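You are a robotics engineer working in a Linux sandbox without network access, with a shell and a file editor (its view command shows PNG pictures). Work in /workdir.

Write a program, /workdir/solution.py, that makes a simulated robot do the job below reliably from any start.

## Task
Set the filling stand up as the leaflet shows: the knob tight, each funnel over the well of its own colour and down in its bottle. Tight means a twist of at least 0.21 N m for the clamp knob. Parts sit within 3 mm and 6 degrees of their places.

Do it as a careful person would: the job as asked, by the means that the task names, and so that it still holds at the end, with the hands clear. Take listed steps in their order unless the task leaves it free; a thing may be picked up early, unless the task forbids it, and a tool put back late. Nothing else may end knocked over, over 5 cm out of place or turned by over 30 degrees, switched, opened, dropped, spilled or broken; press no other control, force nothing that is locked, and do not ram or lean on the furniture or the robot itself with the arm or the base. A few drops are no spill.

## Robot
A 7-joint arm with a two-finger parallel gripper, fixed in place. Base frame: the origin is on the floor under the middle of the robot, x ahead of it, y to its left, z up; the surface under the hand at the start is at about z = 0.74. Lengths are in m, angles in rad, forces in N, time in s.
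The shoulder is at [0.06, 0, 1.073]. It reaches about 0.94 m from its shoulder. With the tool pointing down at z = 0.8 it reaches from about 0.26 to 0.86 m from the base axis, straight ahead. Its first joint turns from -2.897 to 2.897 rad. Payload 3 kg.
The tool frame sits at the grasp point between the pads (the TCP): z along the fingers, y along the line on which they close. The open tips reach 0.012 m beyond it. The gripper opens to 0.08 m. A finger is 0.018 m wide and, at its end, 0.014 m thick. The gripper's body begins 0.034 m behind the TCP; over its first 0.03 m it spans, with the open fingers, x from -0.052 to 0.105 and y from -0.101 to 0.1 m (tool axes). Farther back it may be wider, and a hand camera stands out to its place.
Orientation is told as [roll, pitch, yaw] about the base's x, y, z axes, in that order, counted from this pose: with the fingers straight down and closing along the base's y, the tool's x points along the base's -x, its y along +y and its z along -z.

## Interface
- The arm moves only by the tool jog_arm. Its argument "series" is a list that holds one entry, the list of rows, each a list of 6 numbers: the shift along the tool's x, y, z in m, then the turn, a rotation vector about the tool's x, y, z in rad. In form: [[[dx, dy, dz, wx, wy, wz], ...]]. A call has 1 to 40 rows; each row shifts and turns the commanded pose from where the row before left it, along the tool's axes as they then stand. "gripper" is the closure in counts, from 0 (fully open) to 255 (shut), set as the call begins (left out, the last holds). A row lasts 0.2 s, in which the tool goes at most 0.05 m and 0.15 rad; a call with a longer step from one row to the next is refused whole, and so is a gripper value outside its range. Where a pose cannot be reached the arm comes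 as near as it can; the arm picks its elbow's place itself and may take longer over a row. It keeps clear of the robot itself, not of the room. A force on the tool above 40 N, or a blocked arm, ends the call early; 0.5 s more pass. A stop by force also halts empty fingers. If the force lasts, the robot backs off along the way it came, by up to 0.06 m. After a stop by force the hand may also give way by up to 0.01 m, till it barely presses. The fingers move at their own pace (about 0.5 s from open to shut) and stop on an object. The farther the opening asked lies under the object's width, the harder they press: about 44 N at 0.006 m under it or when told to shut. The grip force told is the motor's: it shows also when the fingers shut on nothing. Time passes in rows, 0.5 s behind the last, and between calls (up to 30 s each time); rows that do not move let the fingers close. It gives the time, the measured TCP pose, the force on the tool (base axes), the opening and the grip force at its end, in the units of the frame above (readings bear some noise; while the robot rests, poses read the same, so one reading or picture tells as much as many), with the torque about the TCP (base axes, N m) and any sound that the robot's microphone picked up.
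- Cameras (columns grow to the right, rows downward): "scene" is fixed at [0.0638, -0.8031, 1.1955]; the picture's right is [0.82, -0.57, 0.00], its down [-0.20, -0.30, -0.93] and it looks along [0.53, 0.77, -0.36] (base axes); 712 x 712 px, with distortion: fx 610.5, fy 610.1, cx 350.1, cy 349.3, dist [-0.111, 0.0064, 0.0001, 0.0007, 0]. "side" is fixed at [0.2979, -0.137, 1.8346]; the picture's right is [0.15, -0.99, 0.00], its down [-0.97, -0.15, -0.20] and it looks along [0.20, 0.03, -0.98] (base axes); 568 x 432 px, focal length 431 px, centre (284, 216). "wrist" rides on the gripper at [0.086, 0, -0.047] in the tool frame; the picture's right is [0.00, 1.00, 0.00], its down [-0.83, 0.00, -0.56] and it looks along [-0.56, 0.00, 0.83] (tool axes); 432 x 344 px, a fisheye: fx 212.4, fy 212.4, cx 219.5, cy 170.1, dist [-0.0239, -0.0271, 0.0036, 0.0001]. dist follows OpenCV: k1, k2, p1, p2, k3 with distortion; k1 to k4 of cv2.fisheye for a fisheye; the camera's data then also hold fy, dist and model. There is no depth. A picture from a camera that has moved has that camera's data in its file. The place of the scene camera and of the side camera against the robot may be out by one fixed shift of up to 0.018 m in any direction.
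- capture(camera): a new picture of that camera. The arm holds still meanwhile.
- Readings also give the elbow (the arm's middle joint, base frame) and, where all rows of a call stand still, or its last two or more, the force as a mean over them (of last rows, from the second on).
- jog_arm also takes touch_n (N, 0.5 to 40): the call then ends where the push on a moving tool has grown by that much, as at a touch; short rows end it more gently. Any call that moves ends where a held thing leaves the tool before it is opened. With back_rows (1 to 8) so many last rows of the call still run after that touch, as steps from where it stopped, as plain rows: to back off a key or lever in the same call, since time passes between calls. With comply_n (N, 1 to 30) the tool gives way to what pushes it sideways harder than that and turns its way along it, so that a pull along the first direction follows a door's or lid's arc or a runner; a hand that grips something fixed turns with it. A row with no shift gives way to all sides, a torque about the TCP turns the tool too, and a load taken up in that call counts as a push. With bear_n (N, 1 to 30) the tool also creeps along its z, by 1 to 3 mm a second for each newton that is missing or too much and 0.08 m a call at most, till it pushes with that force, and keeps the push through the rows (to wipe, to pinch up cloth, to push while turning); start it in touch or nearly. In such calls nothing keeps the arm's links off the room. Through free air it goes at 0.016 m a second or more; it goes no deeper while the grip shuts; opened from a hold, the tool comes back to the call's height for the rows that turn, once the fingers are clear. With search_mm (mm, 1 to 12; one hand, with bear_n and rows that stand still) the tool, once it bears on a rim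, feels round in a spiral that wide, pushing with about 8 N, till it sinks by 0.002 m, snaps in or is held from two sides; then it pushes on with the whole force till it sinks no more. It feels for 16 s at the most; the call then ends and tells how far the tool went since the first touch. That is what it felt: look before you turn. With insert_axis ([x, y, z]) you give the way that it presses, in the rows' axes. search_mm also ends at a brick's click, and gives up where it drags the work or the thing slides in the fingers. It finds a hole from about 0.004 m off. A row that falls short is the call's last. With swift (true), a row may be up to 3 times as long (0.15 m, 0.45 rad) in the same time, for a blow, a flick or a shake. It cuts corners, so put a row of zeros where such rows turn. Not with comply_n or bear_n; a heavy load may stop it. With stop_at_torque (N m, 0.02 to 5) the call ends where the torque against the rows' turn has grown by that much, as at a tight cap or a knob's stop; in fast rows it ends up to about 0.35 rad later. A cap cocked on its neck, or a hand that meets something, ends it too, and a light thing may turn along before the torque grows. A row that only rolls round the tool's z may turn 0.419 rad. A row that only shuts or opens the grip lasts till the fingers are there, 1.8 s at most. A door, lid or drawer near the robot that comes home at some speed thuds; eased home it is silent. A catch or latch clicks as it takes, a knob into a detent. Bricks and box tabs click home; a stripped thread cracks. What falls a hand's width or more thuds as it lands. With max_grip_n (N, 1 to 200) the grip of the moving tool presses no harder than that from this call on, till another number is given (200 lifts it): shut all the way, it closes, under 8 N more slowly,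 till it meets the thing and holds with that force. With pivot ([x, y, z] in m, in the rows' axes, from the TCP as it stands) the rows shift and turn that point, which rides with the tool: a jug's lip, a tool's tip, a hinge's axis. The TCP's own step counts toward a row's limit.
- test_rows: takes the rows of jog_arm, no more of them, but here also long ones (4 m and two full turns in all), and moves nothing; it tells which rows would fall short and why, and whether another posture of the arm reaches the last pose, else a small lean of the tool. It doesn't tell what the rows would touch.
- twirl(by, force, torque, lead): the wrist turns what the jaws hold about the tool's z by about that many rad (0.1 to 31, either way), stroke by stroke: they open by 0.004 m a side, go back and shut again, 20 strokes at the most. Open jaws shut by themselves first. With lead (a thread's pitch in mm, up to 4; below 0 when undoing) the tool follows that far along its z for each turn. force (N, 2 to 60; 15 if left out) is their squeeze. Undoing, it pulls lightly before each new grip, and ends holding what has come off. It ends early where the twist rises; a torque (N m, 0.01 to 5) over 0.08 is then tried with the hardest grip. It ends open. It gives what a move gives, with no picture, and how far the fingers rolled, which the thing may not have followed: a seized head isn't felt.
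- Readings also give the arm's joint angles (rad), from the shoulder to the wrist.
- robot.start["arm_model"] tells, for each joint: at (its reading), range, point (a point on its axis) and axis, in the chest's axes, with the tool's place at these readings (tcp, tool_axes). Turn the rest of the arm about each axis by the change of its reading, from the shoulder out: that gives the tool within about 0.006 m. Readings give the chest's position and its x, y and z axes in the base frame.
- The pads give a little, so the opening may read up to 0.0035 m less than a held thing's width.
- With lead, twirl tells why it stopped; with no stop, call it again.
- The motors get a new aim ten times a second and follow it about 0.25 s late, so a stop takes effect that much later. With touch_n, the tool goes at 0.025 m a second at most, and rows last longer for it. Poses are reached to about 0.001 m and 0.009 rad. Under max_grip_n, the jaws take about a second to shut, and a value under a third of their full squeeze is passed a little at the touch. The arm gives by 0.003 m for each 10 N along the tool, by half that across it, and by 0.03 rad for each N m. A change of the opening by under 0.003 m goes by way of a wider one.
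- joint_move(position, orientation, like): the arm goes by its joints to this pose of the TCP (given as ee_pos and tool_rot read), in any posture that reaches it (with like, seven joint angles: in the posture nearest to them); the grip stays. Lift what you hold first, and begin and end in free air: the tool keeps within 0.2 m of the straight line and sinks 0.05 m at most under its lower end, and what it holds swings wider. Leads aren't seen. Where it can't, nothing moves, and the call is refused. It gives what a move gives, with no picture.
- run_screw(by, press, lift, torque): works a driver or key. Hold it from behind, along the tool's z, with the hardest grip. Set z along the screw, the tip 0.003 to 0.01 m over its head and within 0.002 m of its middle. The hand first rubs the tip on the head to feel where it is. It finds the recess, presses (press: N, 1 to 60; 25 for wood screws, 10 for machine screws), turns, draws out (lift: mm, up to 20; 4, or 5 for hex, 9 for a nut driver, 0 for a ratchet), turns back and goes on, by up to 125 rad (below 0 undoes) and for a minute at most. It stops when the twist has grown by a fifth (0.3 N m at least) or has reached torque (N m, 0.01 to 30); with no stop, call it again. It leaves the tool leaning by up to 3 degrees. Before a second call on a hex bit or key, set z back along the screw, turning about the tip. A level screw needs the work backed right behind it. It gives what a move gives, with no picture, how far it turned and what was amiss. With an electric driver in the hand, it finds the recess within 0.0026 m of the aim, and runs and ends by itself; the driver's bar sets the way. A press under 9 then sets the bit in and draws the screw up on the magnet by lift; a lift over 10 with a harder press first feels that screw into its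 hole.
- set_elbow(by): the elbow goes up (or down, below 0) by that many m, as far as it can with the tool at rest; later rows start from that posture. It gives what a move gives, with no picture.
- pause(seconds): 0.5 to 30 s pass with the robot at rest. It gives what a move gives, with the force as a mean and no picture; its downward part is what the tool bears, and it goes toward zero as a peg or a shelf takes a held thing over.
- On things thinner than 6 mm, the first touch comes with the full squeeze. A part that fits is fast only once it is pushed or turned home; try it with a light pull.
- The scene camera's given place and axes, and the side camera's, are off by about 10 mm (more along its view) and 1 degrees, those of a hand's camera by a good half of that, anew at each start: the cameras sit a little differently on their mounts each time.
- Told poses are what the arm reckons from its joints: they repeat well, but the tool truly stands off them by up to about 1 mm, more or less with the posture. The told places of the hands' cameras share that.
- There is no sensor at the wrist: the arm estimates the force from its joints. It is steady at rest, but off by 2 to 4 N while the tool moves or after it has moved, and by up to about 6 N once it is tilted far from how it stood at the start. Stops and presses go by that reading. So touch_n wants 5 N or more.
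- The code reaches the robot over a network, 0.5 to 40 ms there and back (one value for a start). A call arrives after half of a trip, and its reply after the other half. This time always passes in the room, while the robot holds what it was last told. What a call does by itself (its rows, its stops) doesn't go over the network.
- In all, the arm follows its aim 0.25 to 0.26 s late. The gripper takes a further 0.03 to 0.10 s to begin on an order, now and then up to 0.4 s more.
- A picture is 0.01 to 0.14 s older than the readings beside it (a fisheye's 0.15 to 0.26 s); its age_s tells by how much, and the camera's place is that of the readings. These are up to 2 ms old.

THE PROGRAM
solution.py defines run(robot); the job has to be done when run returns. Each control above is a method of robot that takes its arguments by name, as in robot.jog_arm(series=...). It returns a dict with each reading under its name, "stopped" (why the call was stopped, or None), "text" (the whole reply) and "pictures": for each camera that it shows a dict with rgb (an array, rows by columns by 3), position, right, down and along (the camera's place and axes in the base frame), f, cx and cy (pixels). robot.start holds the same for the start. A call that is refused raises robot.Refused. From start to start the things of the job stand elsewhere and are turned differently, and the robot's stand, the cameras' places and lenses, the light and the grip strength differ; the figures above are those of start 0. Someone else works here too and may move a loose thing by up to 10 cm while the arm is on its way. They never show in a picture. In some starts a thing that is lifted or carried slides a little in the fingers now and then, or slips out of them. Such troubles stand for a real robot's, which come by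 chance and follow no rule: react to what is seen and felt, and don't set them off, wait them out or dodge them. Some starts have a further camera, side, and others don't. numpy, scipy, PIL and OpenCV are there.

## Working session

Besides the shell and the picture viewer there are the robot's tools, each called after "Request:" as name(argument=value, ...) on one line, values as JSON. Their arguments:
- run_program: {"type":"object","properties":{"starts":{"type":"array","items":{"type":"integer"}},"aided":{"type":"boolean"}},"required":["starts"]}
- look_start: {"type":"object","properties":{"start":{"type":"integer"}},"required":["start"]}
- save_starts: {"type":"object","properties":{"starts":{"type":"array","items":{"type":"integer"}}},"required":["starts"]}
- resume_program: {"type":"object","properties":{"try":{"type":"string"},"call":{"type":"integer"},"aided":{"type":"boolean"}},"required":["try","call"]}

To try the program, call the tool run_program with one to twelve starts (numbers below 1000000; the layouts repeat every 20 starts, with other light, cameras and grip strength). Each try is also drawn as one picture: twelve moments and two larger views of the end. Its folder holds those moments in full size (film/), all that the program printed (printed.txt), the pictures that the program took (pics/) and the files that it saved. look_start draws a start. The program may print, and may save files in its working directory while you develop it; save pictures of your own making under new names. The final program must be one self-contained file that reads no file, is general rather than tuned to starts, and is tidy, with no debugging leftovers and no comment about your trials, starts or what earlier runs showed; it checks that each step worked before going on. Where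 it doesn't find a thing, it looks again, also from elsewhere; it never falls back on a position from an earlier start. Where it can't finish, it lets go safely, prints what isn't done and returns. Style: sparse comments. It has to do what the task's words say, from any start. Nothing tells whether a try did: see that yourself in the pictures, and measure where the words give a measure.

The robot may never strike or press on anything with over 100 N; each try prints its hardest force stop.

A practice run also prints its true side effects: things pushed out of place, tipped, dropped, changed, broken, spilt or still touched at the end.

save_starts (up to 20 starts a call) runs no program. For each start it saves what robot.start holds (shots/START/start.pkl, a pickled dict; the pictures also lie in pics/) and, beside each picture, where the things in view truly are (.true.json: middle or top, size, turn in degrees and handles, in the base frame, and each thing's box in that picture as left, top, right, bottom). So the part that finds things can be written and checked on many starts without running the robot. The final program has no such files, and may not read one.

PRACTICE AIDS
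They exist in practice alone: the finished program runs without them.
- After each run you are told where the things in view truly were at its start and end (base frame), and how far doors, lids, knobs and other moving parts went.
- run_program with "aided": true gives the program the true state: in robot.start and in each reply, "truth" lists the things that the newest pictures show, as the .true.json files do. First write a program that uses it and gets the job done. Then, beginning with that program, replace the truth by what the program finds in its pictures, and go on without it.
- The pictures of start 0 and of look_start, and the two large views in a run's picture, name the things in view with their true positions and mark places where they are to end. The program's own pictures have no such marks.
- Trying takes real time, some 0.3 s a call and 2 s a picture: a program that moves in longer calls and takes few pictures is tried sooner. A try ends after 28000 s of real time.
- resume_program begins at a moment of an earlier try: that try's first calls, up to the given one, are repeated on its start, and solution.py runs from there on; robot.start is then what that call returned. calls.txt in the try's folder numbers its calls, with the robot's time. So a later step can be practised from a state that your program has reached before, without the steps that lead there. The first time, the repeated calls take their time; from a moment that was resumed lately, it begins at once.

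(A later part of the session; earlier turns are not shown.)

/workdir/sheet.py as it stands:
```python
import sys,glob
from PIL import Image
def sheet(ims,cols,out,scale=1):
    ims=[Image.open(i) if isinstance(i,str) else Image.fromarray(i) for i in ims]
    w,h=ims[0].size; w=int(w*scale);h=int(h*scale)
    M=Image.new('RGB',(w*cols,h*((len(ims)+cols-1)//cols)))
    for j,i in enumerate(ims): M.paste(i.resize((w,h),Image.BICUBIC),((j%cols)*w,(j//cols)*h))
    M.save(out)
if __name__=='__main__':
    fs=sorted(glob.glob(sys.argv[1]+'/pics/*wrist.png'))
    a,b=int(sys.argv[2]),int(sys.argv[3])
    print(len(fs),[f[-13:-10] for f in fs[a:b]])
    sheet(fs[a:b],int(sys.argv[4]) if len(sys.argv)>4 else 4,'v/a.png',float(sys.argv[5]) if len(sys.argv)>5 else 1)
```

```bash
cd /workdir; cat src/j_plan.py src/k_arm.py
```

```text
def grasps_across(width, lo, hi, leans, floor=-99, ceiling=999, balance=None, slide=0, final=True):
    """Many grasps across the stretch from lo to hi of a part's axis (mm, degrees); the pads keep
    between floor and ceiling. Gives their tool poses in the part's frame, widths, flaws and `final`."""
    rng, n = np.random.default_rng(0), 16000
    plain = np.meshgrid(np.arange(-135, 136, 15), np.arange(0, 360, 15), np.linspace(lo - 5, hi + 5, 11), [0], [0])
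    wild = (rng.uniform(-150, 150, n), rng.uniform(0, 360, n), rng.uniform(lo - 9, hi + 9, n),
            rng.uniform(-8, 8, n), rng.uniform(-slide, slide, n))
    lean, turn, h, x, along = (np.r_[a.ravel(), b] for a, b in zip(plain, wild))
    c, s = np.cos(np.radians(lean)), np.sin(np.radians(lean))
    t = np.linspace(lo, hi, hi - lo + 1)[:, None] - h
    u, w = x * c + t * s, x * s - t * c
    overlap = ((np.abs(u) <= 6) & (w >= -6) & (w <= 9)).sum(0)
    below, above = np.where(c > 0, 12, -9) * c + 9 * np.abs(s), np.where(c > 0, 9, -12) * c + 9 * np.abs(s)
    k = (overlap > 3) & (h - below > floor) & (h + above < ceiling) & (np.abs(lean) >= leans[0]) & (np.abs(lean) <= leans[1])
    flaw = np.maximum(1 - overlap / 10, 0) + 0.04 * np.abs(x) + 0.008 * np.abs(along)
    flaw += 0.003 * np.abs(h - (lo + hi) / 2) if balance is None else 0.015 * np.abs(h - balance)
    tools = frame(rot_z(np.radians(np.round(turn / 180) * 180 if slide else turn))) @ \
        frame(rot(np.outer(np.radians(lean), [0, 1, 0])) @ TOOL_DOWN, np.c_[x + along, 0 * x, h] / 1000)
    return tools[k], np.full(k.sum(), width / 1000), flaw[k], np.full(k.sum(), final)


GRASPS = {name: [np.concatenate(column) for column in zip(*bands)] for name, bands in {
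    "bottle": [grasps_across(26, 129, 154, (0, 100), floor=128),
               grasps_across(49, 6, 106, (40, 140), balance=70, final=False)],
    "bridge": [grasps_across(52, 0, 10, (0, 50), slide=50)],
    "knob": [grasps_across(30, 0, 18, (0, 100))],
    "funnel": [grasps_across(58, 51, 80, (0, 150)),
               grasps_across(11, 2, 28, (40, 150), ceiling=30, balance=55, final=False)],
    "cup": [grasps_across(54.6, 21, 33, (0, 150), floor=21.5)]}.items()}
RESTS = {"bottle": (0, SIDE), "bridge": (0,), "knob": (0,), "funnel": (1.27,), "cup": (0, 1.35)}


def lean_cost(tools):
    lean = np.arccos(np.clip(-tools[..., 2, 2], -1, 1))
    return np.where(lean < 1.7, 0.3 * lean + 0.4 * lean ** 2, np.inf)


def squared(part, pose, heading):
    """The same pose of a turned part, with its x axis in the upright plane through its axis."""
    if part.name == "bridge":
        return pose
    axis = pose[:3, 2]
    y = unit(np.cross(axis, rot_z(heading)[:, 0] if abs(axis[2]) > 0.999 else UP))
    return frame(np.c_[np.cross(y, axis), y, axis], pose[:3, 3])


class Stance:
    """The tool at a part that lies at `pose`, the shifts by which it leaves, and the posture at their end."""

    def __init__(self, cost, pose, tool, way, q, width, opening):
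        self.cost, self.pose, self.tool, self.way, self.q = cost, pose, tool, way, q
        self.width, self.opening, self.grasp = width, opening, inv(pose) @ tool


class Goal:
    """Where a part is to go: down into a seat from `rise` over it, or just onto the table."""

    def __init__(self, pose, rise=None, fixture=()):
        self.pose, self.rise, self.fixture = pose, rise, fixture


class Planner:
    def __init__(self, kin, scene):
        self.kin, self.scene = kin, scene
        p, a = kin.point, kin.axis
        wrist = np.array([(0, -0.005), (0, 0.04), (0, 0.08), (-0.06, 0.08), (-0.11, 0.06), (-0.16, 0.025)])
        self.links = [(3, np.array([p[3], p[4] - 0.34 * a[4], p[4] - 0.27 * a[4], p[4] - 0.2 * a[4]]), 0.065),
                      (4, p[4] + wrist @ a[4:6], 0.054),
                      (5, kin.tool[:3, 3] - np.outer([0.2, 0.24], kin.tool[:3, 2]), 0.05)]

    def heading(self, P):
        return np.arctan2(P[..., 1] - self.kin.shoulder[1], P[..., 0] - self.kin.shoulder[0])

    def postures(self, tools, swivel=0.0):
        q = np.tile([0, 0.3, 0, 1.9, 0, 0.9, 0.0], (len(tools), 1))
        q[:, 0], q[:, 2] = self.heading(tools[:, :3, 3] - 0.2 * tools[:, :3, 2]) - 0.6 * swivel, swivel
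        R = np.swapaxes(self.kin.fk(q)[:, :3, :3], 1, 2) @ tools[:, :3, :3]
        middle = (self.kin.lo[6] + self.kin.hi[6]) / 2
        q[:, 6] = middle + wrap(np.arctan2(R[:, 1, 0] - R[:, 0, 1], R[:, 0, 0] + R[:, 1, 1]) - middle)
        return self.kin.ik(tools, q, margin=0.1)

    @staticmethod
    def stretch(elbow):
        return np.where(elbow > 0.58, 2 * np.maximum(1.15 - elbow, 0) ** 2, np.inf)

    def least_stretch(self, tools):
        """The stretch of the arm for these tool poses at best, from the lengths of its links alone."""
        d = tools[:, :3, 3] - 0.207 * tools[:, :3, 2] - self.kin.shoulder
        axial = (d * tools[:, :3, 2]).sum(1)
        far = np.hypot(axial, np.sqrt(np.maximum((d * d).sum(1) - axial ** 2, 0)) - 0.088)
        return self.stretch(0.467 + 2 * np.arccos(np.minimum(far / 0.7194, 1)))

    def strain(self, q):
        room = np.minimum(q - self.kin.lo, self.kin.hi - q)
        return 6 * (np.maximum(0.4 - room, 0) ** 2).sum(-1) + self.stretch(q[..., 3])

    def link_gap(self, q, skip=()):
        chain = self.kin.chain(q)
        P = np.concatenate([apply(chain[k], points) for k, points, _ in self.links], -2)
        radii = np.concatenate([np.full(len(points), r) for _, points, r in self.links])
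        return self.scene.clearance(P, radii, skip)

    def gap(self, q, load, skip=()):
        return np.minimum(self.link_gap(q, skip), self.scene.gap(self.kin.fk(q), load, skip))

    def hand_gap(self, part, pose, tools, openings):
        """The hand's room towards the part itself, and towards everything else."""
        hand = hand_balls(openings)
        P = apply(tools, hand[..., :3])
        return (part.at(pose).sdf(P) - hand[..., 3]).min(-1), self.scene.clearance(P, hand[..., 3], [part], 0.015)

    def openings(self, part, pose, tools, widths):
        """How far the fingers can open at each tool pose, and a price for tight quarters."""
        cost, opening = np.full(len(tools), np.inf), np.zeros(len(tools))
        k = np.flatnonzero(self.scene.gap(tools, PALM[PALM[:, 3] > 0.013], [part], 0.002) > 0.0015)
        for spare, price in ((0.009, 0.5), (0.014, 0.2), (0.022, 0)):
            k = k[np.minimum(*self.hand_gap(part, pose, tools[k], widths[k] + spare)) > 0.0015]
            room, raised = (self.hand_gap(part, pose, shifted(tools[k], z * UP), widths[k] + spare)[1] for z in (0, 0.012))
            tight = price + 1.6 * (1 - raised / 0.015) ** 2 + 150 * np.maximum(0.004 - room, 0)
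            opening[k] = np.where(tight < cost[k], widths[k] + spare, opening[k])
            cost[k] = np.minimum(cost[k], tight)
        k = np.flatnonzero(cost < np.inf)
        cost[k[self.hand_gap(part, pose, tools[k], widths[k])[0] < -0.0012]] = np.inf
        return cost, opening

    def stances(self, part, goal, tools, widths, prior):
        """The usable ones of the tool poses at the part, were it at the goal, with the cheapest first."""
        cost, opening = self.openings(part, goal.pose, tools, widths)
        cost += prior
        k = np.argsort(cost)[:np.isfinite(cost).sum()]
        k = np.r_[k[:30], k[30::len(k) // 30 + 1]]
        back = unit(UP - tools[:, :3, 2] + 1e-6)
        ways = np.stack([0 * back + 0.02 * UP, 0.02 * UP + 0.08 * back if goal.rise is None else 0 * back + goal.rise * UP], 1)
        stops = [0 * back] + [ways[:, 0] + s * (ways[:, 1] - ways[:, 0]) for s in np.linspace(0, 1, 6)]
        load, skip = part_balls(part.shape, goal.pose), [part, *goal.fixture]
        sunk = min(0.002, self.scene.gap(np.eye(4), load, skip) - 0.001)
        for shifts in stops[1:]:
            k = k[np.minimum(*self.hand_gap(part, goal.pose, shifted(tools[k], shifts[k]), opening[k])) > 0.0015]
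            k = k[self.scene.gap(frame(None, shifts[k]), load, skip, 0.01) > sunk]
        found = []
        for swivels in ((0,), (-1.3, -0.7, 0.7, 1.3)):
            i, swivel = np.repeat(k, len(swivels)), np.tile(swivels, len(k))
            q, ok = self.postures(tools[i], swivel)
            extra = np.zeros(len(i))
            for shifts in stops[::2]:
                i, q, extra, swivel = i[ok], q[ok], extra[ok], swivel[ok]
                q, ok = self.kin.ik(shifted(tools[i], shifts[i]), q, margin=0.08, steps=15)
                room = self.link_gap(q, [part])
                extra = np.maximum(extra, self.strain(q) + np.maximum(1 - room / 0.04, 0) + 0.3 * np.abs(swivel))
                ok &= (room > 0.01) & (extra < np.inf)
            found += [Stance(cost[j] + e, goal.pose, tools[j], ways[j], posture, widths[j], opening[j])
                      for j, posture, e in zip(i[ok], q[ok], extra[ok])]
            if not len(k) or any(s.cost < cost[k].min() + 0.5 for s in found):
                break
        return sorted(found, key=lambda s: s.cost)

    def placing(self, part, goal, grasp, width):
        """The stances for bringing the part to the goal in this grasp, turned any way that makes no odds."""
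        turns = frame(rot_z(np.radians(np.arange(0, 360, 180 if part.name == "bridge" else 10))))
        tools = squared(part, goal.pose, self.heading(goal.pose[:3, 3])) @ turns @ grasp
        tools = tools[np.isfinite(lean_cost(tools) + self.least_stretch(tools))]
        return self.stances(part, goal, tools, np.full(len(tools), width), lean_cost(tools))

    def picks(self, part, pose, final, effort):
        """Yields a least cost and stances for taking the part up, batch by batch, the likeliest first."""
        grasps, widths, flaws, finals = GRASPS[part.name]
        tools = squared(part, pose, self.heading(pose[:3, 3])) @ grasps
        prior = flaws + lean_cost(tools)
        rank = prior + self.least_stretch(tools) + (np.where(finals, lean_cost(grasps), np.inf) if final else 0)
        rank[apply(tools, hand_balls(0.03)[::7, :3])[..., 2].min(1) < self.scene.level + 0.002] = np.inf
        for k in np.split(np.argsort(rank)[:np.isfinite(rank).sum()], [120, 500, 1400, 3000, 5500, 9000])[:effort]:
            if len(k):
                yield rank[k[0]], self.stances(part, Goal(pose), tools[k], widths[k], prior[k])

    def transfer(self, part, pose, goals, effort=7):
        """The cheapest way to one of the goals: (cost, stance for the pick, goal)."""
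        best, tried = (np.inf, None, None), []
        for least, stances in self.picks(part, pose, goals[0].rise is not None, effort):
            for pick in stances:
                lean = np.arctan2((pick.grasp[:3, 0] * [0, 0, 1]).sum(), -pick.grasp[2, 2])
                mark = np.r_[lean / 0.2, pick.grasp[2, 3] / 0.004]
                if pick.cost + 0.15 < best[0] and len(tried) < 4 * effort and all(norm(mark - m) > 1 for m in tried):
                    tried.append(mark)
                    for goal in goals:
                        place = self.placing(part, goal, pick.grasp, pick.width)
                        if place and pick.cost + place[0].cost < best[0]:
                            best = (pick.cost + place[0].cost, pick, goal)
            if best[0] < least + 0.7:
                break
        return best

    def free_spots(self, part, count):
        """Roomy places on the table within easy reach."""
        P = spread_over(self.scene.table, 0.02, 0.11)
        room = np.min([b.sdf(P + 0.01 * UP) - 0.06 * (b.name == "stand") for b in self.scene.bodies if b is not part], 0)
        far = norm(P[:, :2] - self.kin.shoulder[:2])
        score, spots = np.minimum(room, 0.15) - 0.4 * np.abs(far - 0.55) - 0.04 * norm(P - part.middle), []
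        for k in np.argsort(-score):
            if room[k] > part.shape.reach and len(spots) < count and all(norm(P[k] - s) > 0.1 for s in spots):
                spots.append(P[k])
        return spots

    def rests(self, part):
        """Goals on free table, in the ways in which the part can lie."""
        turns = {tilt: np.radians([0, 45, 90, 135, 180, 225, 270, 315] if tilt else
                                  [0, 45, 90, 135] if part.name == "bridge" else [0]) for tilt in RESTS[part.name]}
        return [Goal(shifted(resting(part.shape, tilt, self.heading(p) + yaw), p + 0.002 * UP))
                for p in self.free_spots(part, 2) for tilt in turns for yaw in turns[tilt]]

    def staging(self, part, goals):
        """The cheapest way to a free place on the table from which one of the goals can be reached."""
        picks = []
        for least, stances in self.picks(part, part.pose, False, 7):
            picks = sorted(picks + stances, key=lambda s: s.cost)
            if picks and picks[0].cost < least + 0.7:
                break
        best, onward = (np.inf, None, None), {}
        for pick in picks[:1] + picks[4::len(picks) // 3 + 1]:
            ways = [(s.cost, rest) for rest in self.rests(part) for s in self.placing(part, rest, pick.grasp, pick.width)[:1]]
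            for cost, rest in sorted(ways, key=lambda w: w[0])[:6]:
                key = rest.pose.tobytes()
                if key not in onward and pick.cost + cost + 0.5 < best[0]:
                    changed = abs(rest.pose[2, 2] - part.pose[2, 2]) > 0.5
                    onward[key] = min(self.transfer(part, rest.pose, goals, 2)[0] if goals else 0, 8 - 2 * changed)
                if pick.cost + cost + onward.get(key, np.inf) < best[0]:
                    best = (pick.cost + cost + onward[key], pick, rest)
            if best[0] < pick.cost + 3:
                break
        return best

    def route(self, start, goal, load, skip=()):
        """Postures to go by; the room kept around the arm widens away from both ends."""
        ends = np.array([start, goal])
        tips, gaps = self.kin.fk(ends), np.minimum(self.gap(ends, load, skip), 0.02) - 0.003
        inward = -rot_z(self.heading(tips[:, :3, 3]))[:, :, 0]
        raised = [ends] + [self.kin.ik(shifted(tips, h * UP + r * inward), ends, 0.1)[0]
                           for h, r in ((0.07, 0.02), (0.15, 0.06), (0.26, 0.12))]
        routes = [[start] + [a[0]] * (a is not ends) + [b[1]] * (b is not ends) + [goal] for a in raised for b in raised]
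        vias = np.random.default_rng(0).normal(ends.mean(0) - [0, 0.6, 0, 0, 0, 0, 0], 0.4, (40, 7))
        detours = [[start, raised[i % 4][0], np.clip(via, self.kin.lo + 0.2, self.kin.hi - 0.2), raised[i % 4][1], goal]
                   for i, via in enumerate(vias)]
        known = {}

        def clear(a, b, slope, most):
            key = a.tobytes() + b.tobytes()
            if key not in known:
                q = np.linspace(a, b, int(norm((b - a) * [1, 1, 0.7, 0.7, 0.4, 0.4, 0.2]) / 0.025) + 2)
                known[key] = self.gap(q, load, skip), norm(self.kin.fk(q)[:, None, :3, 3] - tips[:, :3, 3])
            room, away = known[key]
            return (room >= np.minimum((gaps + slope * away).min(1), most)).all()

        for options, slope, most in ((routes, 0.35, 0.07), (routes, 0.1, 0.03), (detours, 0.05, 0.02)):
            for way in sorted(options, key=lambda w: (norm(np.diff(w, axis=0)) + 0.1).sum()):
                if all(clear(a, b, slope, most) for a, b in zip(way, way[1:])):
                    return way[1:]
        return None

    def outlooks(self, body, distance, count, camera, q, load, skip=(), taken=()):
        """Postures from which the camera sees the body well, from different sides."""
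        angles = np.stack(np.meshgrid([0, -0.35], np.radians(np.arange(0, 360, 30)), [0, 0.3], [1, 1.3]), -1).reshape(-1, 4)
        R = rot_z(self.heading(body.middle)) @ rot(np.outer(angles[:, 0], [0, 1, 0])) @ rot_z(angles[:, 1]) @ \
            rot(np.outer(angles[:, 2], [0, 1, 0])) @ TOOL_DOWN
        along = R @ camera[:3, 2]
        eyes = body.middle - distance * angles[:, 3:] * along
        tools = frame(R, eyes - R @ camera[:3, 3])
        postures, ok = self.postures(tools)
        cost = np.where(ok & (self.gap(postures, load, skip) > 0.03), self.strain(postures), np.inf)
        cost += 2 * (angles[:, 3] - 1) + 3 * np.maximum(along[:, 2] + 0.75, 0)
        P, others = apply(body.pose, body.shape.skin(body.shape.reach / 2.5)), self.scene.near(body, 0.1)
        for k in np.flatnonzero(cost < np.inf):
            hidden = [b.hides(eyes[k], P, -0.001) for b in others if b not in skip and not b.shape.clear]
            cost[k] += 2 * np.any(hidden, 0).mean() if hidden else 0
        chosen, taken = [], list(taken)
        for _ in range(count):
            alike = sum(2.5 * np.exp(-(norm(along - d) / 0.55) ** 2) for d in taken)
            total = cost + alike + 0.15 * norm(postures - (chosen[-1] if chosen else q))
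            k = np.argmin(total)
            if total[k] < np.inf:
                chosen.append(postures[k])
                taken.append(along[k])
        return chosen


class Mishap(Exception):
    """A step went wrong in a way that another try may mend."""


class Arm:
    STILL = [0.0] * 6

    def __init__(self, robot):
        self.robot, self.state, self.kin, self.mount = robot, robot.start, Kinematics(robot.start), np.eye(4)
        self.told_camera = inv(self.pose) @ View(robot.start["pictures"]["wrist"]).told

    @property
    def pose(self):
        return frame(Rotation.from_euler("xyz", self.state["tool_rot"]).as_matrix() @ TOOL_DOWN, self.state["ee_pos"])

    @property
    def q(self):
        return np.array(self.state["joint angles"])

    @property
    def opening(self):
        return self.state["gripper_width"]

    def do(self, control, **args):
        """Runs one control and tells why it was stopped, if it was."""
        try:
            self.state = getattr(self.robot, control)(**args)
        except self.robot.Refused as why:
            raise Mishap(f"{control} was refused: {why}") from why
        return self.state["stopped"]

    def jog(self, rows, **args):
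        return self.do("jog_arm", series=[rows], **args)

    def slide(self, *goals, step=0.02, **args):
        """Goes straight from goal to goal; true if it got to the last unhindered."""
        poses = [self.pose]
        for goal in goals:
            far, turn = gap(poses[-1], goal)
            poses += list(blend(poses[-1], goal, np.linspace(0, 1, int(max(far / step, turn / 0.08)) + 2)[1:]))
        steps = inv(np.array(poses[:-1])) @ poses[1:]
        rows = np.c_[steps[:, :3, 3], rotvec(steps[:, :3, :3])].tolist()
        return not any(self.jog(rows[i:i + 40], **args) for i in range(0, len(rows), 40))

    def swing(self, goal):
        """Goes by the joints, in legs short enough to stay on the straight way between the postures."""
        start = self.q
        legs = int(np.max(np.abs(goal - start) / [0.7, 0.6, 0.7, 0.7, 1.0, 1.0, 2.0])) + 1
        for q in np.linspace(start, goal, legs + 1)[1:]:
            T = self.kin.fk(q)
            angles = Rotation.from_matrix(T[:3, :3] @ TOOL_DOWN).as_euler("xyz")
            stopped = self.do("joint_move", position=T[:3, 3].tolist(), orientation=angles.tolist(), like=q.tolist())
            if stopped:
                raise Mishap(f"a move was stopped: {stopped}")

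    def open(self, opening=0.08):
        self.jog([self.STILL], gripper=int(255 * max(0.0, 1 - opening / 0.08)))

    def shut(self, force):
        self.jog([self.STILL], gripper=255, max_grip_n=force)

    def look(self):
        self.do("pause", seconds=0.5)
        hand = Body("hand", hand_shape(self.opening), self.pose)
        return Picture(self.robot.capture(camera="wrist")["pictures"]["wrist"], self.mount, hand)
```

```bash
cd /workdir; cat src/l_job.py src/y_dev.py; cat fake.py dev.py
```

```text
TABLE_LEVEL = 0.74
WANTED = {"stand": 1, "tube board": 1, "bridge": 1, "ring board": 1, "funnel": 2, "cup": 2, "knob": 1, "bottle": 2}
# Survey views: bearing from the workplace, reach, height, pitch and yaw of the hand.
SWEEPS = ([(a, 0.48, 1.10, 0.25, 0) for a in (-0.76, -0.38, 0, 0.38, 0.76)] +
          [(a, 0.69, 1.07, 0.2, 0) for a in (0.7, 0.35, 0, -0.35, -0.7)] +
          [(a, 0.66, 1.08, 0, 1.7) for a in (-0.6, -0.05)] + [(a, 0.66, 1.08, 0, -1.7) for a in (0.6, 0.05)],
          [(a, 0.73, 1.07, 0.15, 1.1) for a in (-1, -0.55, -0.1, 0.35)] +
          [(a, 0.73, 1.07, 0.15, -1.1) for a in (1, 0.55, 0.1, -0.35)] +
          [(a, 0.5, 1.07, 0.1, -2.2) for a in (-0.8, -0.25, 0.25, 0.8)])
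# For each part: its foot's height over the stand's when set in, and how far above that it can first catch.
SEATS = {"bottle": (PLATE, 0.018), "bridge": (0.187, 0.024), "knob": (0.2047, 0.0065),
         "funnel": (0.1465, 0.051), "cup": (0.2075, 0.019)}
KNOB_HOME, PITCH = 0.197, 1.0


class Lookout:
    """Knows where things are, and moves the camera to keep that knowledge fresh."""

    def __init__(self, robot):
        self.arm, self.scene, self.planner, self.stand = Arm(robot), None, None, None
        self.held, self.grip, self.fitted = None, None, {}
        scene = View(robot.start["pictures"]["scene"])
        aim = scene.on_level(scene.c, TABLE_LEVEL + 0.11) - self.arm.kin.shoulder
        self.bearing = np.arctan2(aim[1], aim[0])

    def load(self):
        hand = hand_balls(self.arm.opening)
        return hand if self.held is None else np.vstack([hand, part_balls(self.held.shape, self.grip)])

    def travel(self, q):
        route = self.planner.route(self.arm.q, q, self.load(), [self.held])
        if route is None:
            raise Mishap("no free way")
        for posture in route:
            self.arm.swing(posture)

    def look(self):
        view = self.arm.look()
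        if self.held is not None:
            self.held.pose = view.hand.pose @ self.grip
        return view

    def sweep(self, stations):
        views, planner = [], self.planner or Planner(self.arm.kin, None)
        for bearing, reach, height, pitch, yaw in stations:
            turn = rot_z(self.bearing + bearing)
            tool = frame(turn @ rot([0, pitch, 0]) @ rot_z(yaw) @ TOOL_DOWN,
                         self.arm.kin.shoulder * [1, 1, 0] + turn @ [reach, 0, height])
            q, ok = planner.postures(tool[None])
            if ok[0] and (self.planner is None or self.planner.gap(q, self.load(), [self.held])[0] > 0.02):
                (self.arm.swing if self.planner is None else self.travel)(q[0])
                views.append(self.look())
        return views

    def survey(self):
        self.arm.slide(shifted(self.arm.pose, UP * max(0.01, 1.1 - self.arm.pose[2, 3])), gripper=0)
        views = []
        for stations in SWEEPS:
            views += self.sweep(stations)
            if self.scene is None:
                self.furnish(views)
            if self.scene is not None:
                finder = Finder(views, TABLE_LEVEL, [b for b in self.scene.bodies if b.name != "prop"])
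                for name, count in WANTED.items():
                    if len(self.scene.named(name)) < count:
                        self.scene.bodies += finder.find(name, spread_over(self.scene.table, 0.094, 0.1),
                                                         count - len(self.scene.named(name)))
                if all(len(self.scene.named(name)) == count for name, count in WANTED.items()):
                    break
        if self.scene is None or not self.scene.named("stand"):
            raise Mishap("the stand wasn't found")
        self.stand = self.scene.named("stand")[0]

    def furnish(self, views):
        """Calibrates the camera, and sets the scene up with the leaflet and the table."""
        self.arm.mount, cloud, spread = calibrate(views)
        for v in views:
            v.remount(self.arm.mount)
        leaflet = find_leaflet(cloud, TABLE_LEVEL)
        if leaflet is not None:
            leaflet = fit(leaflet, views, freedom((0.015, 0.002, 0), (0, 0, 0.005), leaflet.pose[:3, :3]))
            table = find_table(Finder(views, TABLE_LEVEL, [leaflet]).canvases, leaflet, TABLE_LEVEL)
            self.scene = Scene(table, self.arm.kin.shoulder)
            self.scene.bodies += [leaflet, Body("prop", PROP, leaflet.pose)]
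            self.planner = Planner(self.arm.kin, self.scene)
        note("mount", self.arm.mount[:3, 3] * 1000, spread[:3] * 1000)

    def inspect(self, body, distance, count):
        camera = self.arm.told_camera @ self.arm.mount
        views = []
        for q in self.planner.outlooks(body, distance, count, camera, self.arm.q, self.load(), [self.held]):
            self.travel(q)
            views.append(self.look())
        if not views:
            raise Mishap(f"no view of the {body.name}")
        return views

    def finder(self, body, views, distance):
        return Finder(views, TABLE_LEVEL, self.scene.near(body, distance))

    def confirm(self, part, views):
        """Fits the part in close views; false if it isn't there."""
        finder, guesses = self.finder(part, views, 0.12), [part]
        if part.name == "bottle" and part.pose[2, 2] < 0.9:
            flip = frame(rot([np.pi, 0, 0]), UP * 0.116)
            guesses = [part.at(part.pose @ T @ frame(None, s * UP)) for T in (np.eye(4), flip) for s in (-0.012, 0, 0.012)]
        best = max((finder.judge(g) for g in guesses), key=lambda b: b.score)
        note("confirm", best, gap(best.pose, part.pose))
        if best.score < KINDS[part.name].least or best.tint * part.tint < 0:
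            return False
        if part.name != "bridge" and 0.98 < best.pose[2, 2]:
            plumb = best.at(nudge(best.pose, best.middle, np.r_[0, 0, 0, rotvec(turn_between(best.pose[:3, 2], UP))]))
            plumb = refine(plumb, finder.canvases, leeway(plumb, 0.002, 0), finder.known, (1.2, 1.0, 0.8))
            if best.pose[2, 2] > 0.997 or plumb.score > support(best, finder.canvases, finder.known) - 0.015:
                best = plumb
        part.pose, part.score = best.pose, best.score
        note("located", part)
        return True

    def seek(self, body, everywhere):
        """Finds a thing anew, around its last place or on the whole table."""
        centres = spread_over(self.scene.table, 0.094, 0.08)
        if everywhere:
            views = self.sweep(SWEEPS[0])
        else:
            views = self.inspect(body.at(frame(None, np.r_[body.middle[:2], TABLE_LEVEL] - body.shape.middle * [1, 1, 0])), 0.33, 4)
            centres = centres[norm(centres[:, :2] - body.middle[:2]) < 0.22]
        others = [b for b in self.scene.bodies if b is not body and b.name != "prop"]
        found = [b for b in Finder(views, TABLE_LEVEL, others).find(body.name, centres) if b.tint * body.tint >= 0]
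        note("seek", body.name, everywhere, *found)
        if found:
            body.pose = found[0].pose
        return bool(found)

    def locate(self, part):
        """Pins the part down in close views, and gives those."""
        for everywhere in (None, False, True):
            if everywhere is None or self.seek(part, everywhere):
                views = self.inspect(part, 0.19 + 0.3 * part.shape.reach, 3)
                if self.confirm(part, views):
                    return views
        raise Mishap(f"the {part.name} wasn't found")

    def assembly(self):
        """The stand with the opaque parts that it bears, as one body."""
        parts = list(STAND.parts)
        for body, seat in self.fitted.items():
            for piece in map(copy.copy, () if body.shape.clear else body.shape.parts):
                piece.pose = seat @ piece.pose
                parts.append(piece)
        return Body("stand", Shape(*parts), self.stand.pose)

    def set_stand(self, pose):
        self.stand.pose = pose
        for body, seat in self.fitted.items():
            body.pose = pose @ seat

    def fit_stand(self, views, shift, turn):
        """Fits the stand in the views; false if it isn't where it was."""
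        others = [b for b in self.scene.near(self.stand, 0.1) if b not in self.fitted]
        body = fit(self.assembly(), views, freedom((shift, shift, 0.001), (0, 0, turn)), others, tries=160, rounds=3)
        note("stand", body, gap(body.pose, self.stand.pose))
        if body.score > KINDS["stand"].least:
            self.set_stand(body.pose)
        return body.score > KINDS["stand"].least

    def locate_stand(self):
        for everywhere in (None, False, True):
            if everywhere is None or self.seek(self.stand, everywhere):
                self.set_stand(self.stand.pose)
                if self.fit_stand(self.inspect(self.stand, 0.28, 3), 0.003, 0.02):
                    return
        raise Mishap("the stand wasn't found")

    def fit_held(self, view):
        """Sees how the part sits in the fingers, where it can only slide and swing in the pads' plane."""
        part, tool = self.held, view.hand.pose
        x, y, z = tool[:3, :3].T
        swing = np.r_[np.cross(y, part.middle - tool[:3, 3]), y]
        ways = np.vstack([freedom((0.0015, 0.0002, 0.0015), (0, 0, 0), tool[:3, :3]), 0.03 * swing])
        body = fit(part, [view.fresh()], ways, tries=240, rounds=4)
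        note("held", body, (inv(self.grip) @ inv(tool) @ body.pose)[:3, 3] * 1000, gap(body.pose, part.pose))
        if body.score > 0.6 * KINDS[part.name].least:
            part.pose, self.grip = body.pose, inv(tool) @ body.pose


class Job(Lookout):
    GRIP = 30

    def __init__(self, robot):
        super().__init__(robot)
        self.width, self.tight = None, False

    def check_hold(self):
        if self.arm.opening < self.width - 0.006:
            part, self.held = self.held, None
            part.pose = shifted(resting(part.shape, 0), np.r_[part.middle[:2], TABLE_LEVEL])
            raise Mishap(f"the {part.name} slipped out")

    def pick(self, part, stance, views):
        arm, others = self.arm, self.scene.near(part, 0.12)
        self.travel(stance.q)
        arm.open(stance.opening)
        part.pose = stance.pose = squared(part, part.pose, self.planner.heading(part.pose[:3, 3]))
        lift, away = stance.way
        for shift in (lift + 0.25 * (away - lift), None):
            views = views[-3:] + [self.look()]
            body = refine(part, [v.fresh() for v in views], leeway(part, 0.001, 0.01 * (part.pose[2, 2] < 0.9999 or part.name == "bridge")), others, (1.5, 1.0, 0.8))
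            note("approach", body, support(body, [views[-1].fresh()], others), gap(body.pose, part.pose))
            part.pose = body.pose
            tool = part.pose @ stance.grasp
            if not (arm.slide(shifted(tool, shift), touch_n=9) if shift is not None else
                    arm.slide(shifted(tool, lift), tool, step=0.004, touch_n=9)):
                raise Mishap(f"the hand met something on its way to the {part.name}")
        note("at grasp", (arm.pose[:3, 3] - tool[:3, 3]) * 1000, gap(arm.pose, tool))
        arm.shut(self.GRIP)
        note("width", arm.opening)
        if abs(arm.opening - stance.width + 0.0015) > 0.004:
            raise Mishap(f"the fingers missed the {part.name}")
        self.held, self.width = part, stance.width
        self.grip = self.centred(part, inv(arm.pose) @ part.pose)
        arm.slide(shifted(tool, lift), shifted(tool, away), step=0.008)
        self.check_hold()
        self.fit_held(self.look())

    @staticmethod
    def centred(part, grip):
        """The part's pose in the tool's frame, once the pads have squared it up between them."""
        nearest = np.array([0, 0, np.clip(inv(grip)[2, 3], 0, part.shape.hi[2])])
        pivot = apply(grip, nearest[None])[0]
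        a = grip[:3, 1] if part.name == "bridge" else grip[:3, 2]
        b = np.array([0, np.sign(a[1]), 0]) if part.name == "bridge" else unit(a * [1, 0, 1])
        return nudge(grip, pivot, np.r_[0, -pivot[1], 0, rotvec(turn_between(a, b))])

    def stance_for(self, goal):
        stances = self.planner.placing(self.held, goal, inv(self.grip), self.width)
        if not stances:
            raise Mishap(f"the {self.held.name} can't be placed as it is held")
        return min(stances, key=lambda s: s.cost + 0.03 * norm(s.q - self.arm.q))

    def let_go(self, stance):
        tool, part = self.arm.pose, self.held
        part.pose, self.held = tool @ self.grip, None
        self.arm.open(stance.opening)
        self.arm.slide(*(shifted(tool, shift) for shift in stance.way), step=0.01)

    def put_down(self, goal):
        stance = self.stance_for(goal)
        self.travel(stance.q)
        self.check_hold()
        self.arm.slide(shifted(stance.tool, stance.way[0]), touch_n=9)
        self.arm.slide(shifted(stance.tool, -0.003 * UP), step=0.0015, touch_n=6)
        self.let_go(stance)

    def goal(self, part, seat):
        return Goal(self.stand.pose @ seat, max(0.06, 0.24 - seat[2, 3]), [self.stand, *self.fitted])

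    def insert(self, part, seat):
        arm, entry = self.arm, SEATS[part.name][1]
        stance = self.stance_for(self.goal(part, seat))
        self.travel(stance.q)
        self.check_hold()
        view = self.look()
        self.fit_held(view)
        if not self.fit_stand([view], 0.003, 0.02):
            self.locate_stand()
            return self.insert(part, seat)
        place = inv(self.stand.pose) @ stance.pose

        def over(height):
            """The tool's pose that has the part so high over its seat, turned as planned."""
            pose = self.stand.pose @ seat
            now = stance.tool @ self.grip
            turn = turn_between(now[:3, 2], UP) @ now[:3, :3]
            if part.name == "bridge":
                turn = max((pose[:3, :3] @ rot_z(a) for a in (0, np.pi)), key=lambda R: np.trace(R.T @ turn))
            return frame(turn, pose[:3, 3] + height * UP) @ inv(self.grip)

        def short():
            return (arm.pose @ self.grip)[2, 3] - (self.stand.pose @ seat)[2, 3]

        for attempt in range(4):
            arm.slide(over(entry + 0.007), touch_n=9)
            self.check_hold()
            view = self.look()
            self.fit_held(view)
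            self.fit_stand([view], 0.0015, 0.01)
            arm.slide(over(entry + 0.004), step=0.002)
            note("over", part.at(arm.pose @ self.grip), (arm.pose[:3, 3] - over(entry + 0.004)[:3, 3]) * 1000)
            arm.slide(over(-0.003), step=0.0015, touch_n=7)
            note("down", short(), arm.state["wrist_force"], arm.state["stopped"])
            for _ in range(2):
                if short() > 0.003:
                    arm.jog([arm.STILL] * 3, bear_n=8, search_mm=4, insert_axis=(-arm.pose[2, :3]).tolist())
                    note("search", short(), arm.state["stopped"])
            self.check_hold()
            if short() < 0.003:
                return self.let_go(stance)
        raise Mishap(f"the {part.name} doesn't go in")

    def install(self, part, seats):
        for attempt in range(7):
            try:
                views = self.locate(part)
                goals = {self.goal(part, seat): seat for seat in seats}
                cost, stance, goal = self.planner.transfer(part, part.pose, list(goals))
                if cost > 3:
                    cost, stance, goal = min((cost - 1, stance, goal), self.planner.staging(part, list(goals)), key=lambda p: p[0])
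                if stance is None:
                    raise Mishap(f"the {part.name} can't be grasped")
                note("plan", cost, goal.rise, np.degrees(np.arccos(-stance.tool[2, 2].clip(-1, 1))), stance.grasp[:3, 3] * 1000)
                self.pick(part, stance, views)
                if goal not in goals:
                    self.put_down(goal)
                    continue
                self.insert(part, goals[goal])
                self.fitted[part] = goals[goal]
                self.set_stand(self.stand.pose)
                return goals[goal]
            except Mishap as why:
                print(why)
                self.recover()
        raise Mishap(f"the {part.name} isn't in place")

    def recover(self):
        self.arm.slide(shifted(self.arm.pose, 0.06 * UP))
        if self.held is not None:
            self.put_down(self.planner.rests(self.held)[0])

    def tighten(self, knob):
        arm = self.arm
        views = self.inspect(knob, 0.17, 3)
        others = self.scene.near(knob, 0.1)
        body = fit(knob, views, freedom((0.001, 0.001, 0.002)), others, tries=160, rounds=3)
        note("knob", body, gap(body.pose, knob.pose))
        tools = frame(rot_z(np.radians(np.arange(0, 360, 10))) @ TOOL_DOWN, body.pose[:3, 3] + 0.016 * UP)
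        q, ok = self.planner.postures(shifted(tools, 0.06 * UP))
        k = np.argmin(np.where(ok, np.abs(q[:, 6] + 1.4), np.inf))
        self.travel(q[k])
        arm.open(0.05)
        arm.slide(tools[k], step=0.005, touch_n=9)
        arm.slide(tools[k])
        for _ in range(4):
            stopped = arm.do("twirl", by=31, force=15, torque=0.3, lead=PITCH)
            note("twirl", stopped, arm.state.get("fingers rolled"), arm.pose[2, 3], arm.q[6])
            if stopped:
                break
        for _ in range(4):
            arm.slide(frame(tools[k][:3, :3], arm.pose[:3, 3])) if _ == 0 else None
            arm.shut(200)
            arm.jog([[0, 0, 0, 0, 0, 0.05]] * 5)
            arm.do("pause", seconds=0.5)
            wound = arm.pose
            arm.open(0.045)
            arm.do("pause", seconds=0.5)
            note("wind", rotvec(wound[:3, :3].T @ arm.pose[:3, :3])[2])
        arm.slide(shifted(arm.pose, 0.07 * UP))
        self.fitted[knob] = frame(None, KNOB_HOME * UP)
        self.set_stand(self.stand.pose)

    def run(self):
        self.survey()
        note("survey", *self.scene.bodies[2:])
        self.locate_stand()
        for name, (height, _) in SEATS.items():
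            seats = [frame(None, (x, 0, height)) for x in ((-WELL_X, WELL_X) if WANTED[name] == 2 else (0,))]
            for part in sorted(self.scene.named(name), key=lambda b: round(b.pose[2, 2], 1)):
                if name == "funnel":
                    self.install(part, [seats[int(part.tint > 0)]])
                else:
                    taken = self.install(part, seats)
                    seats = [s for s in seats if s is not taken]
                if name == "knob":
                    self.tighten(part)
        self.inspect(self.stand, 0.3, 2)


def run(robot):
    try:
        Job(robot).run()
    except Mishap as why:
        print("Not done:", why)


import pickle, time, traceback, resource
LOG=[]; TRUTH={}; CUR=[]; NOTES=open('notes.txt','w')
def _fmt(x):
    if isinstance(x,Body):
        s='%s %.2f'%(x.name,x.score)
        T=[t for t in CUR+list(TRUTH.values()) if x.name.split()[-1] in t['name'].split()[-1]]
        tilt=np.degrees(np.arccos(np.clip(x.pose[2,2],-1,1)))
        mid=x.middle if x.name!='stand' else x.pose[:3,3]+0.1055*UP
        if T:
            t=min(T,key=lambda t:norm(np.array(t['centre'])-mid))
            s+=' err%s t%.1f/%d'%(np.round((mid-t['centre'])*1000,1).tolist(),tilt,t['tilt'])
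            if x.name in('stand','bridge'): s+=' y%.1f'%wrap(np.degrees(np.arctan2(x.pose[1,0],x.pose[0,0]))-t['yaw'],180)
        else: s+=' at%s t%.1f'%(np.round(mid,3).tolist(),tilt)
        return s+';'
    if isinstance(x,(float,np.floating)): return '%.4g'%x
    if isinstance(x,tuple): return '(%.1fmm %.1fdeg)'%(x[0]*1000,np.degrees(x[1]))
    if isinstance(x,np.ndarray): return str(np.round(x,2).tolist())
    return str(x)[:70]
def note(*a): print('%d'%len(LOG),*map(_fmt,a),file=NOTES,flush=True)
class Spy:
    def __init__(s,robot): s.robot=robot; s.start=robot.start; s.Refused=robot.Refused; s.see(robot.start)
    def see(s,r):
        if r.get('truth') and r.get('pictures'):
            CUR[:]=r['truth']
            for t in r['truth']:
                same=[k for k in TRUTH if k[0]==t['name'] and norm(np.array(TRUTH[k]['centre'])-t['centre'])<0.03]
                TRUTH[same[0] if same else (t['name'],len(TRUTH))]=t
    def __getattr__(s,name):
        def call(**kw):
            try: r=getattr(s.robot,name)(**kw)
            except s.Refused as e: LOG.append((name,kw,str(e))); raise
            s.see(r); k={a:b for a,b in r.items() if a!='pictures'}
            k['pictures']={c:dict(p,rgb=cv2.imencode('.png',np.asarray(p['rgb']))[1]) for c,p in (r.get('pictures') or {}).items()}
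            LOG.append((name,kw,k))
            new=[a for a in r if a not in KEYS]
            if new: note('KEYS',*[f'{a}={r[a]}' for a in new])
            return r
        return call
KEYS={'t','ee_pos','tool_rot','wrist_force','torque','gripper_width','finger_force','joint angles','elbow','mean force','stopped','text','pictures','truth','chest position','chest axes','fingers rolled','strokes'}
_run=run; _print=print
def print(*a,**k):
    _print(*a,**k)
    if 'file' not in k: _print(len(LOG),'PRINT',*a,file=NOTES,flush=True)
def run(robot):
    try: _run(Spy(robot))
    except Exception: print(traceback.format_exc()[-900:])
    finally:
        print('cpu %.0f calls %d t %.0f'%(time.process_time(),len(LOG),LOG[-1][2]['t'] if isinstance(LOG[-1][2],dict) else 0))
        if not hasattr(robot,'replay'): pickle.dump(dict(start=robot.start,log=LOG),open('log.pkl','wb'))
"""kinematic smoke test: feeds survey pictures of the dataset nearest to the pose"""
import sys,os; sys.path.insert(0,'/workdir')
os.makedirs('/workdir/v/rp',exist_ok=True); os.chdir('/workdir/v/rp')
exec(open('/workdir/solution.py').read())
import glob
D=pickle.load(open(glob.glob('/workdir/runs/00[56]_start%s/log.pkl'%sys.argv[1])[0],'rb'))
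class R:
    class Refused(Exception): pass
    replay=1; start=D['start']
    def __init__(s): s.kin=Kinematics(s.start); s.q=np.array(s.start['joint angles']); s.w=0.08; s.n=0
    def rep(s):
        T=s.kin.fk(s.q); return {'t':0,'ee_pos':T[:3,3].tolist(),'tool_rot':Rotation.from_matrix(T[:3,:3]@TOOL_DOWN).as_euler('xyz').tolist(),'joint angles':s.q.tolist(),'gripper_width':s.w,'stopped':None,'wrist_force':[0,0,0]}
    def jog_arm(s,series,gripper=None,**k):
        T=s.kin.fk(s.q)
        for r in series[0]:
            T=T@frame(rot(r[3:]),r[:3]); s.q=s.kin.ik(T[None],s.q)[0][0]
        if gripper is not None: s.w=0.08*(1-gripper/255) if gripper<255 else J.want-0.001
        return s.rep()
    def joint_move(s,position,orientation,like): s.q=np.array(like); return s.rep()
    def pause(s,seconds): return s.rep()
    def twirl(s,**k): return dict(s.rep(),stopped='x')
    def capture(s,camera):
        L=[l for l in D['log'] if l['cam']=='wrist']; s.n+=1
        l=L[(s.n-1)%13] if s.n<=14 else min(L,key=lambda l:norm(np.array(l['pic']['position'])-s.kin.fk(s.q)[:3,3])+0.05*np.random.rand())
        return dict(s.rep(),pictures={'wrist':l['pic']},truth=l['truth'])
_pick=Job.pick
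class J: want=0.03
def pick(self,part,stance,views): J.want=stance.width; return _pick(self,part,stance,views)
Job.pick=pick
Lookout.confirm=(lambda f:lambda s,p,v:f(s,p,v) or True)(Lookout.confirm)
Lookout.fit_stand=(lambda f:lambda s,*a:f(s,*a) or True)(Lookout.fit_stand)
run(R())
import pickle,glob,time,sys,os,json
for f in sorted(glob.glob('/workdir/src/[a-w]_*.py')): exec(compile(open(f).read(),f,'exec'))
from sheet import sheet
np.set_printoptions(precision=4,suppress=True,linewidth=200)
def load(i):
    f=glob.glob(f'/workdir/runs/00[56]_start{i}/log.pkl')[0] if isinstance(i,int) else i+'/log.pkl'
    return pickle.load(open(f,'rb'))
def tpose(r): return frame(Rotation.from_euler('xyz',r['tool_rot']).as_matrix()@TOOL_DOWN,r['ee_pos'])
def truth(D,k=None):
    T={}
    for t in D['start']['truth']: T[(t['name'],tuple(t['centre']))]=t
    for l in D['log'][:k]:
        for t in l['truth'] or []: T.setdefault((t['name'],tuple(t['centre'])),t)
    return list(T.values())
M0=frame(rot([-0.0028,0.0047,-0.0078]),[-0.0062,-0.00423,-0.01358])
def rect(v,o,ex,ey,xr,yr,res=0.00025,grid=0.01):
    xs=np.arange(xr[0],xr[1],res); ys=np.arange(yr[1],yr[0],-res)
    P=np.array(o)+xs[None,:,None]*np.array(ex)+ys[:,None,None]*np.array(ey)
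    uv=v.project(P).astype(np.float32)
    im=cv2.remap(v.rgb,uv[...,0],uv[...,1],cv2.INTER_CUBIC)
    if grid:
        for gx in np.arange(np.ceil(xr[0]/grid-1e-6),xr[1]/grid):
            for gy in np.arange(np.ceil(yr[0]/grid-1e-6),yr[1]/grid):
                c=(int(round((gx*grid-xr[0])/res)),int(round((yr[1]-gy*grid)/res)))
                cv2.drawMarker(im,c,(255,0,255) if gx==0 or gy==0 else (0,255,255),cv2.MARKER_CROSS,5,1)
    return im
def save(im,f='v/a.png'): cv2.imwrite(f,im[...,::-1])
def pics(L,M):
    return [Picture(l['pic'],M,Body('hand',hand_shape(l['r']['gripper_width']),tpose(l['r']))) for l in L]
def overlay(v,bodies,z=3,crop=None,others=(),pad=12):
    im=cv2.resize(v.rgb,None,fx=z,fy=z,interpolation=cv2.INTER_CUBIC); U=[]
    for b in bodies:
        P,D=v.outline(b,[o for o in others if o is not b]); uv=(v.project(P)+0.5)*z-0.5; U.append(uv)
        for u in uv: cv2.circle(im,(int(round(u[0]*4)),int(round(u[1]*4))),4 if z>2 else 1,(255,0,255),-1,cv2.LINE_AA,2)
    if crop:
        U=np.concatenate(U)
        if not len(U): return np.zeros((crop,crop,3),np.uint8)
        c=(U.min(0)+U.max(0))/2; s=(U.max(0)-U.min(0)).max()+pad*z
        A=np.array([[crop/s,0,crop/2-c[0]*crop/s],[0,crop/s,crop/2-c[1]*crop/s]])
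        im=cv2.warpAffine(cv2.resize(v.rgb,None,fx=z,fy=z,interpolation=cv2.INTER_CUBIC),A,(crop,crop),flags=cv2.INTER_LINEAR)
        for u in U@A[:,:2].T+A[:,2]: cv2.circle(im,(int(round(u[0]*4)),int(round(u[1]*4))),4,(255,0,255),-1,cv2.LINE_AA,2)
    return im
def yawof(T): return np.degrees(np.arctan2(T[1,0],T[0,0]))
def geofit(build,p0,cases,iters=8,name=''):
    """cases: list of (pose, views, ways, others); fits geometry with poses"""
    keys=list(p0); p=np.array([p0[k] for k in keys],float); poses=[c[0] for c in cases]
    def raw(sh,eye):
        cs=[]
        for part,I in zip(sh.parts,sh.inverse):
            P,D=part.edges(apply(I,eye[None])[0]); cs.append((apply(part.pose,P),D@part.pose[:3,:3].T))
        return join(cs)
    for it in range(iters):
        sp=max(0.9,2.2-0.3*it)
        sh=build(**dict(zip(keys,p))); shs=[build(**dict(zip(keys,p+0.002*np.eye(len(p))[k]))) for k in range(len(p))]
        N=len(p)+sum(len(c[2]) for c in cases); H=np.eye(N)*0.5; g=np.zeros(N); o=len(p)
        for ci,(T0,views,ways,others) in enumerate(cases):
            T=poses[ci]; b=Body('',sh,T)
            for v in views:
                eye=apply(inv(T),v.eye[None])[0]; P,D=raw(sh,eye); W=apply(T,P); D=D@T[:3,:3].T
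                k=~sh.hides(eye,P)&v.sees(W,others)&(norm(np.cross(D,unit(W-v.eye)))>0.3)
                R=[raw(s,eye)[0] for s in shs]
                if k.sum()<5 or any(len(r)!=len(P) for r in R): continue
                W,D=W[k],D[k]; uv,n=v.across(W,D); off,st=v.nearest_edge(uv,n,sp,sh.clear)
                J=np.zeros((len(W),N))
                for j,r in enumerate(R): J[:,j]=((v.project(apply(T,r[k]))-uv)*n).sum(-1)/0.002
                flow=ways[:,None,:3]+np.cross(ways[:,None,3:],W-b.middle)
                J[:,o:o+len(ways)]=((v.project(W+0.01*flow)-uv)*n).sum(-1).T/0.01
                w=st/(1+(off/(0.7*sp))**2)**2; H+=J.T@(w[:,None]*J); g+=J.T@(w*off)
            o+=len(ways)
        x=np.linalg.solve(H,g)*1.3; p+=x[:len(p)]; o=len(p)
        for ci,c in enumerate(cases):
            poses[ci]=nudge(poses[ci],Body('',sh,poses[ci]).middle,x[o:o+len(c[2])]@c[2]); o+=len(c[2])
    sd=np.sqrt(np.diag(np.linalg.inv(H)))[:len(p)]*0.4
    print(name,' '.join('%s=%.2f(%.2f)'%t for t in zip(keys,p,sd)))
    for T,c in list(zip(poses,cases))[:6]: print('   ',(T[:3,3]-c[0][:3,3])*1000,round(yawof(T)-yawof(c[0]),2))
    return build(**dict(zip(keys,p))),poses
def mountfit(cases,M,iters=6,intr=False):
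    """cases: [body, views, ways]"""
    allv={id(v):v for c in cases for v in c[1]}.values()
    for it in range(iters):
        sp=max(0.9,3-0.5*it); nm=10 if intr else 6
        N=nm+sum(len(c[2]) for c in cases); H=np.eye(N)*0.5; g=np.zeros(N); o=nm; rs=[]
        for c in cases:
            b,views,ways=c
            for v in views:
                W,D=v.outline(b)
                if len(W)<5: continue
                uv,n=v.across(W,D); off,st=v.nearest_edge(uv,n,sp,b.shape.clear); J=np.zeros((len(W),N))
                for j in range(6):
                    d=np.eye(6)[j]*(0.001 if j<3 else 0.005)*0.01
                    v.remount(M@frame(rot(d[3:]),d[:3])); J[:,j]=((v.project(W)-uv)*n).sum(-1)/0.01
                v.remount(M)
                if intr:
                    e=uv-v.c; J[:,6]=(e*n).sum(-1)*0.005; J[:,7:9]=n; J[:,9]=(e*n).sum(-1)*(norm(e)/212)**2*0.005
                flow=ways[:,None,:3]+np.cross(ways[:,None,3:],W-b.middle)
                J[:,o:o+len(ways)]=((v.project(W+0.01*flow)-uv)*n).sum(-1).T/0.01
                w=st/(1+(off/(0.7*sp))**2)**2; H+=J.T@(w[:,None]*J); g+=J.T@(w*off); rs.append(np.abs(off[st>0.7]))
            o+=len(ways)
        x=np.linalg.solve(H,g)*1.3; o=nm
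        M=M@frame(rot(x[3:6]*0.005),x[:3]*0.001)
        for v in allv:
            v.remount(M)
            if intr: v.f=v.f*(1+0.005*x[6]); v.c=v.c+x[7:9]; v.k[0]+=0.005*x[9]
        for c in cases:
            c[0]=c[0].at(nudge(c[0].pose,c[0].middle,x[o:o+len(c[2])]@c[2])); o+=len(c[2])
    print('mount',M[:3,3]*1000,rotvec(M[:3,:3]),'res',np.median(np.concatenate(rs)),(v.f,v.c,v.k) if intr else '')
    return M
```

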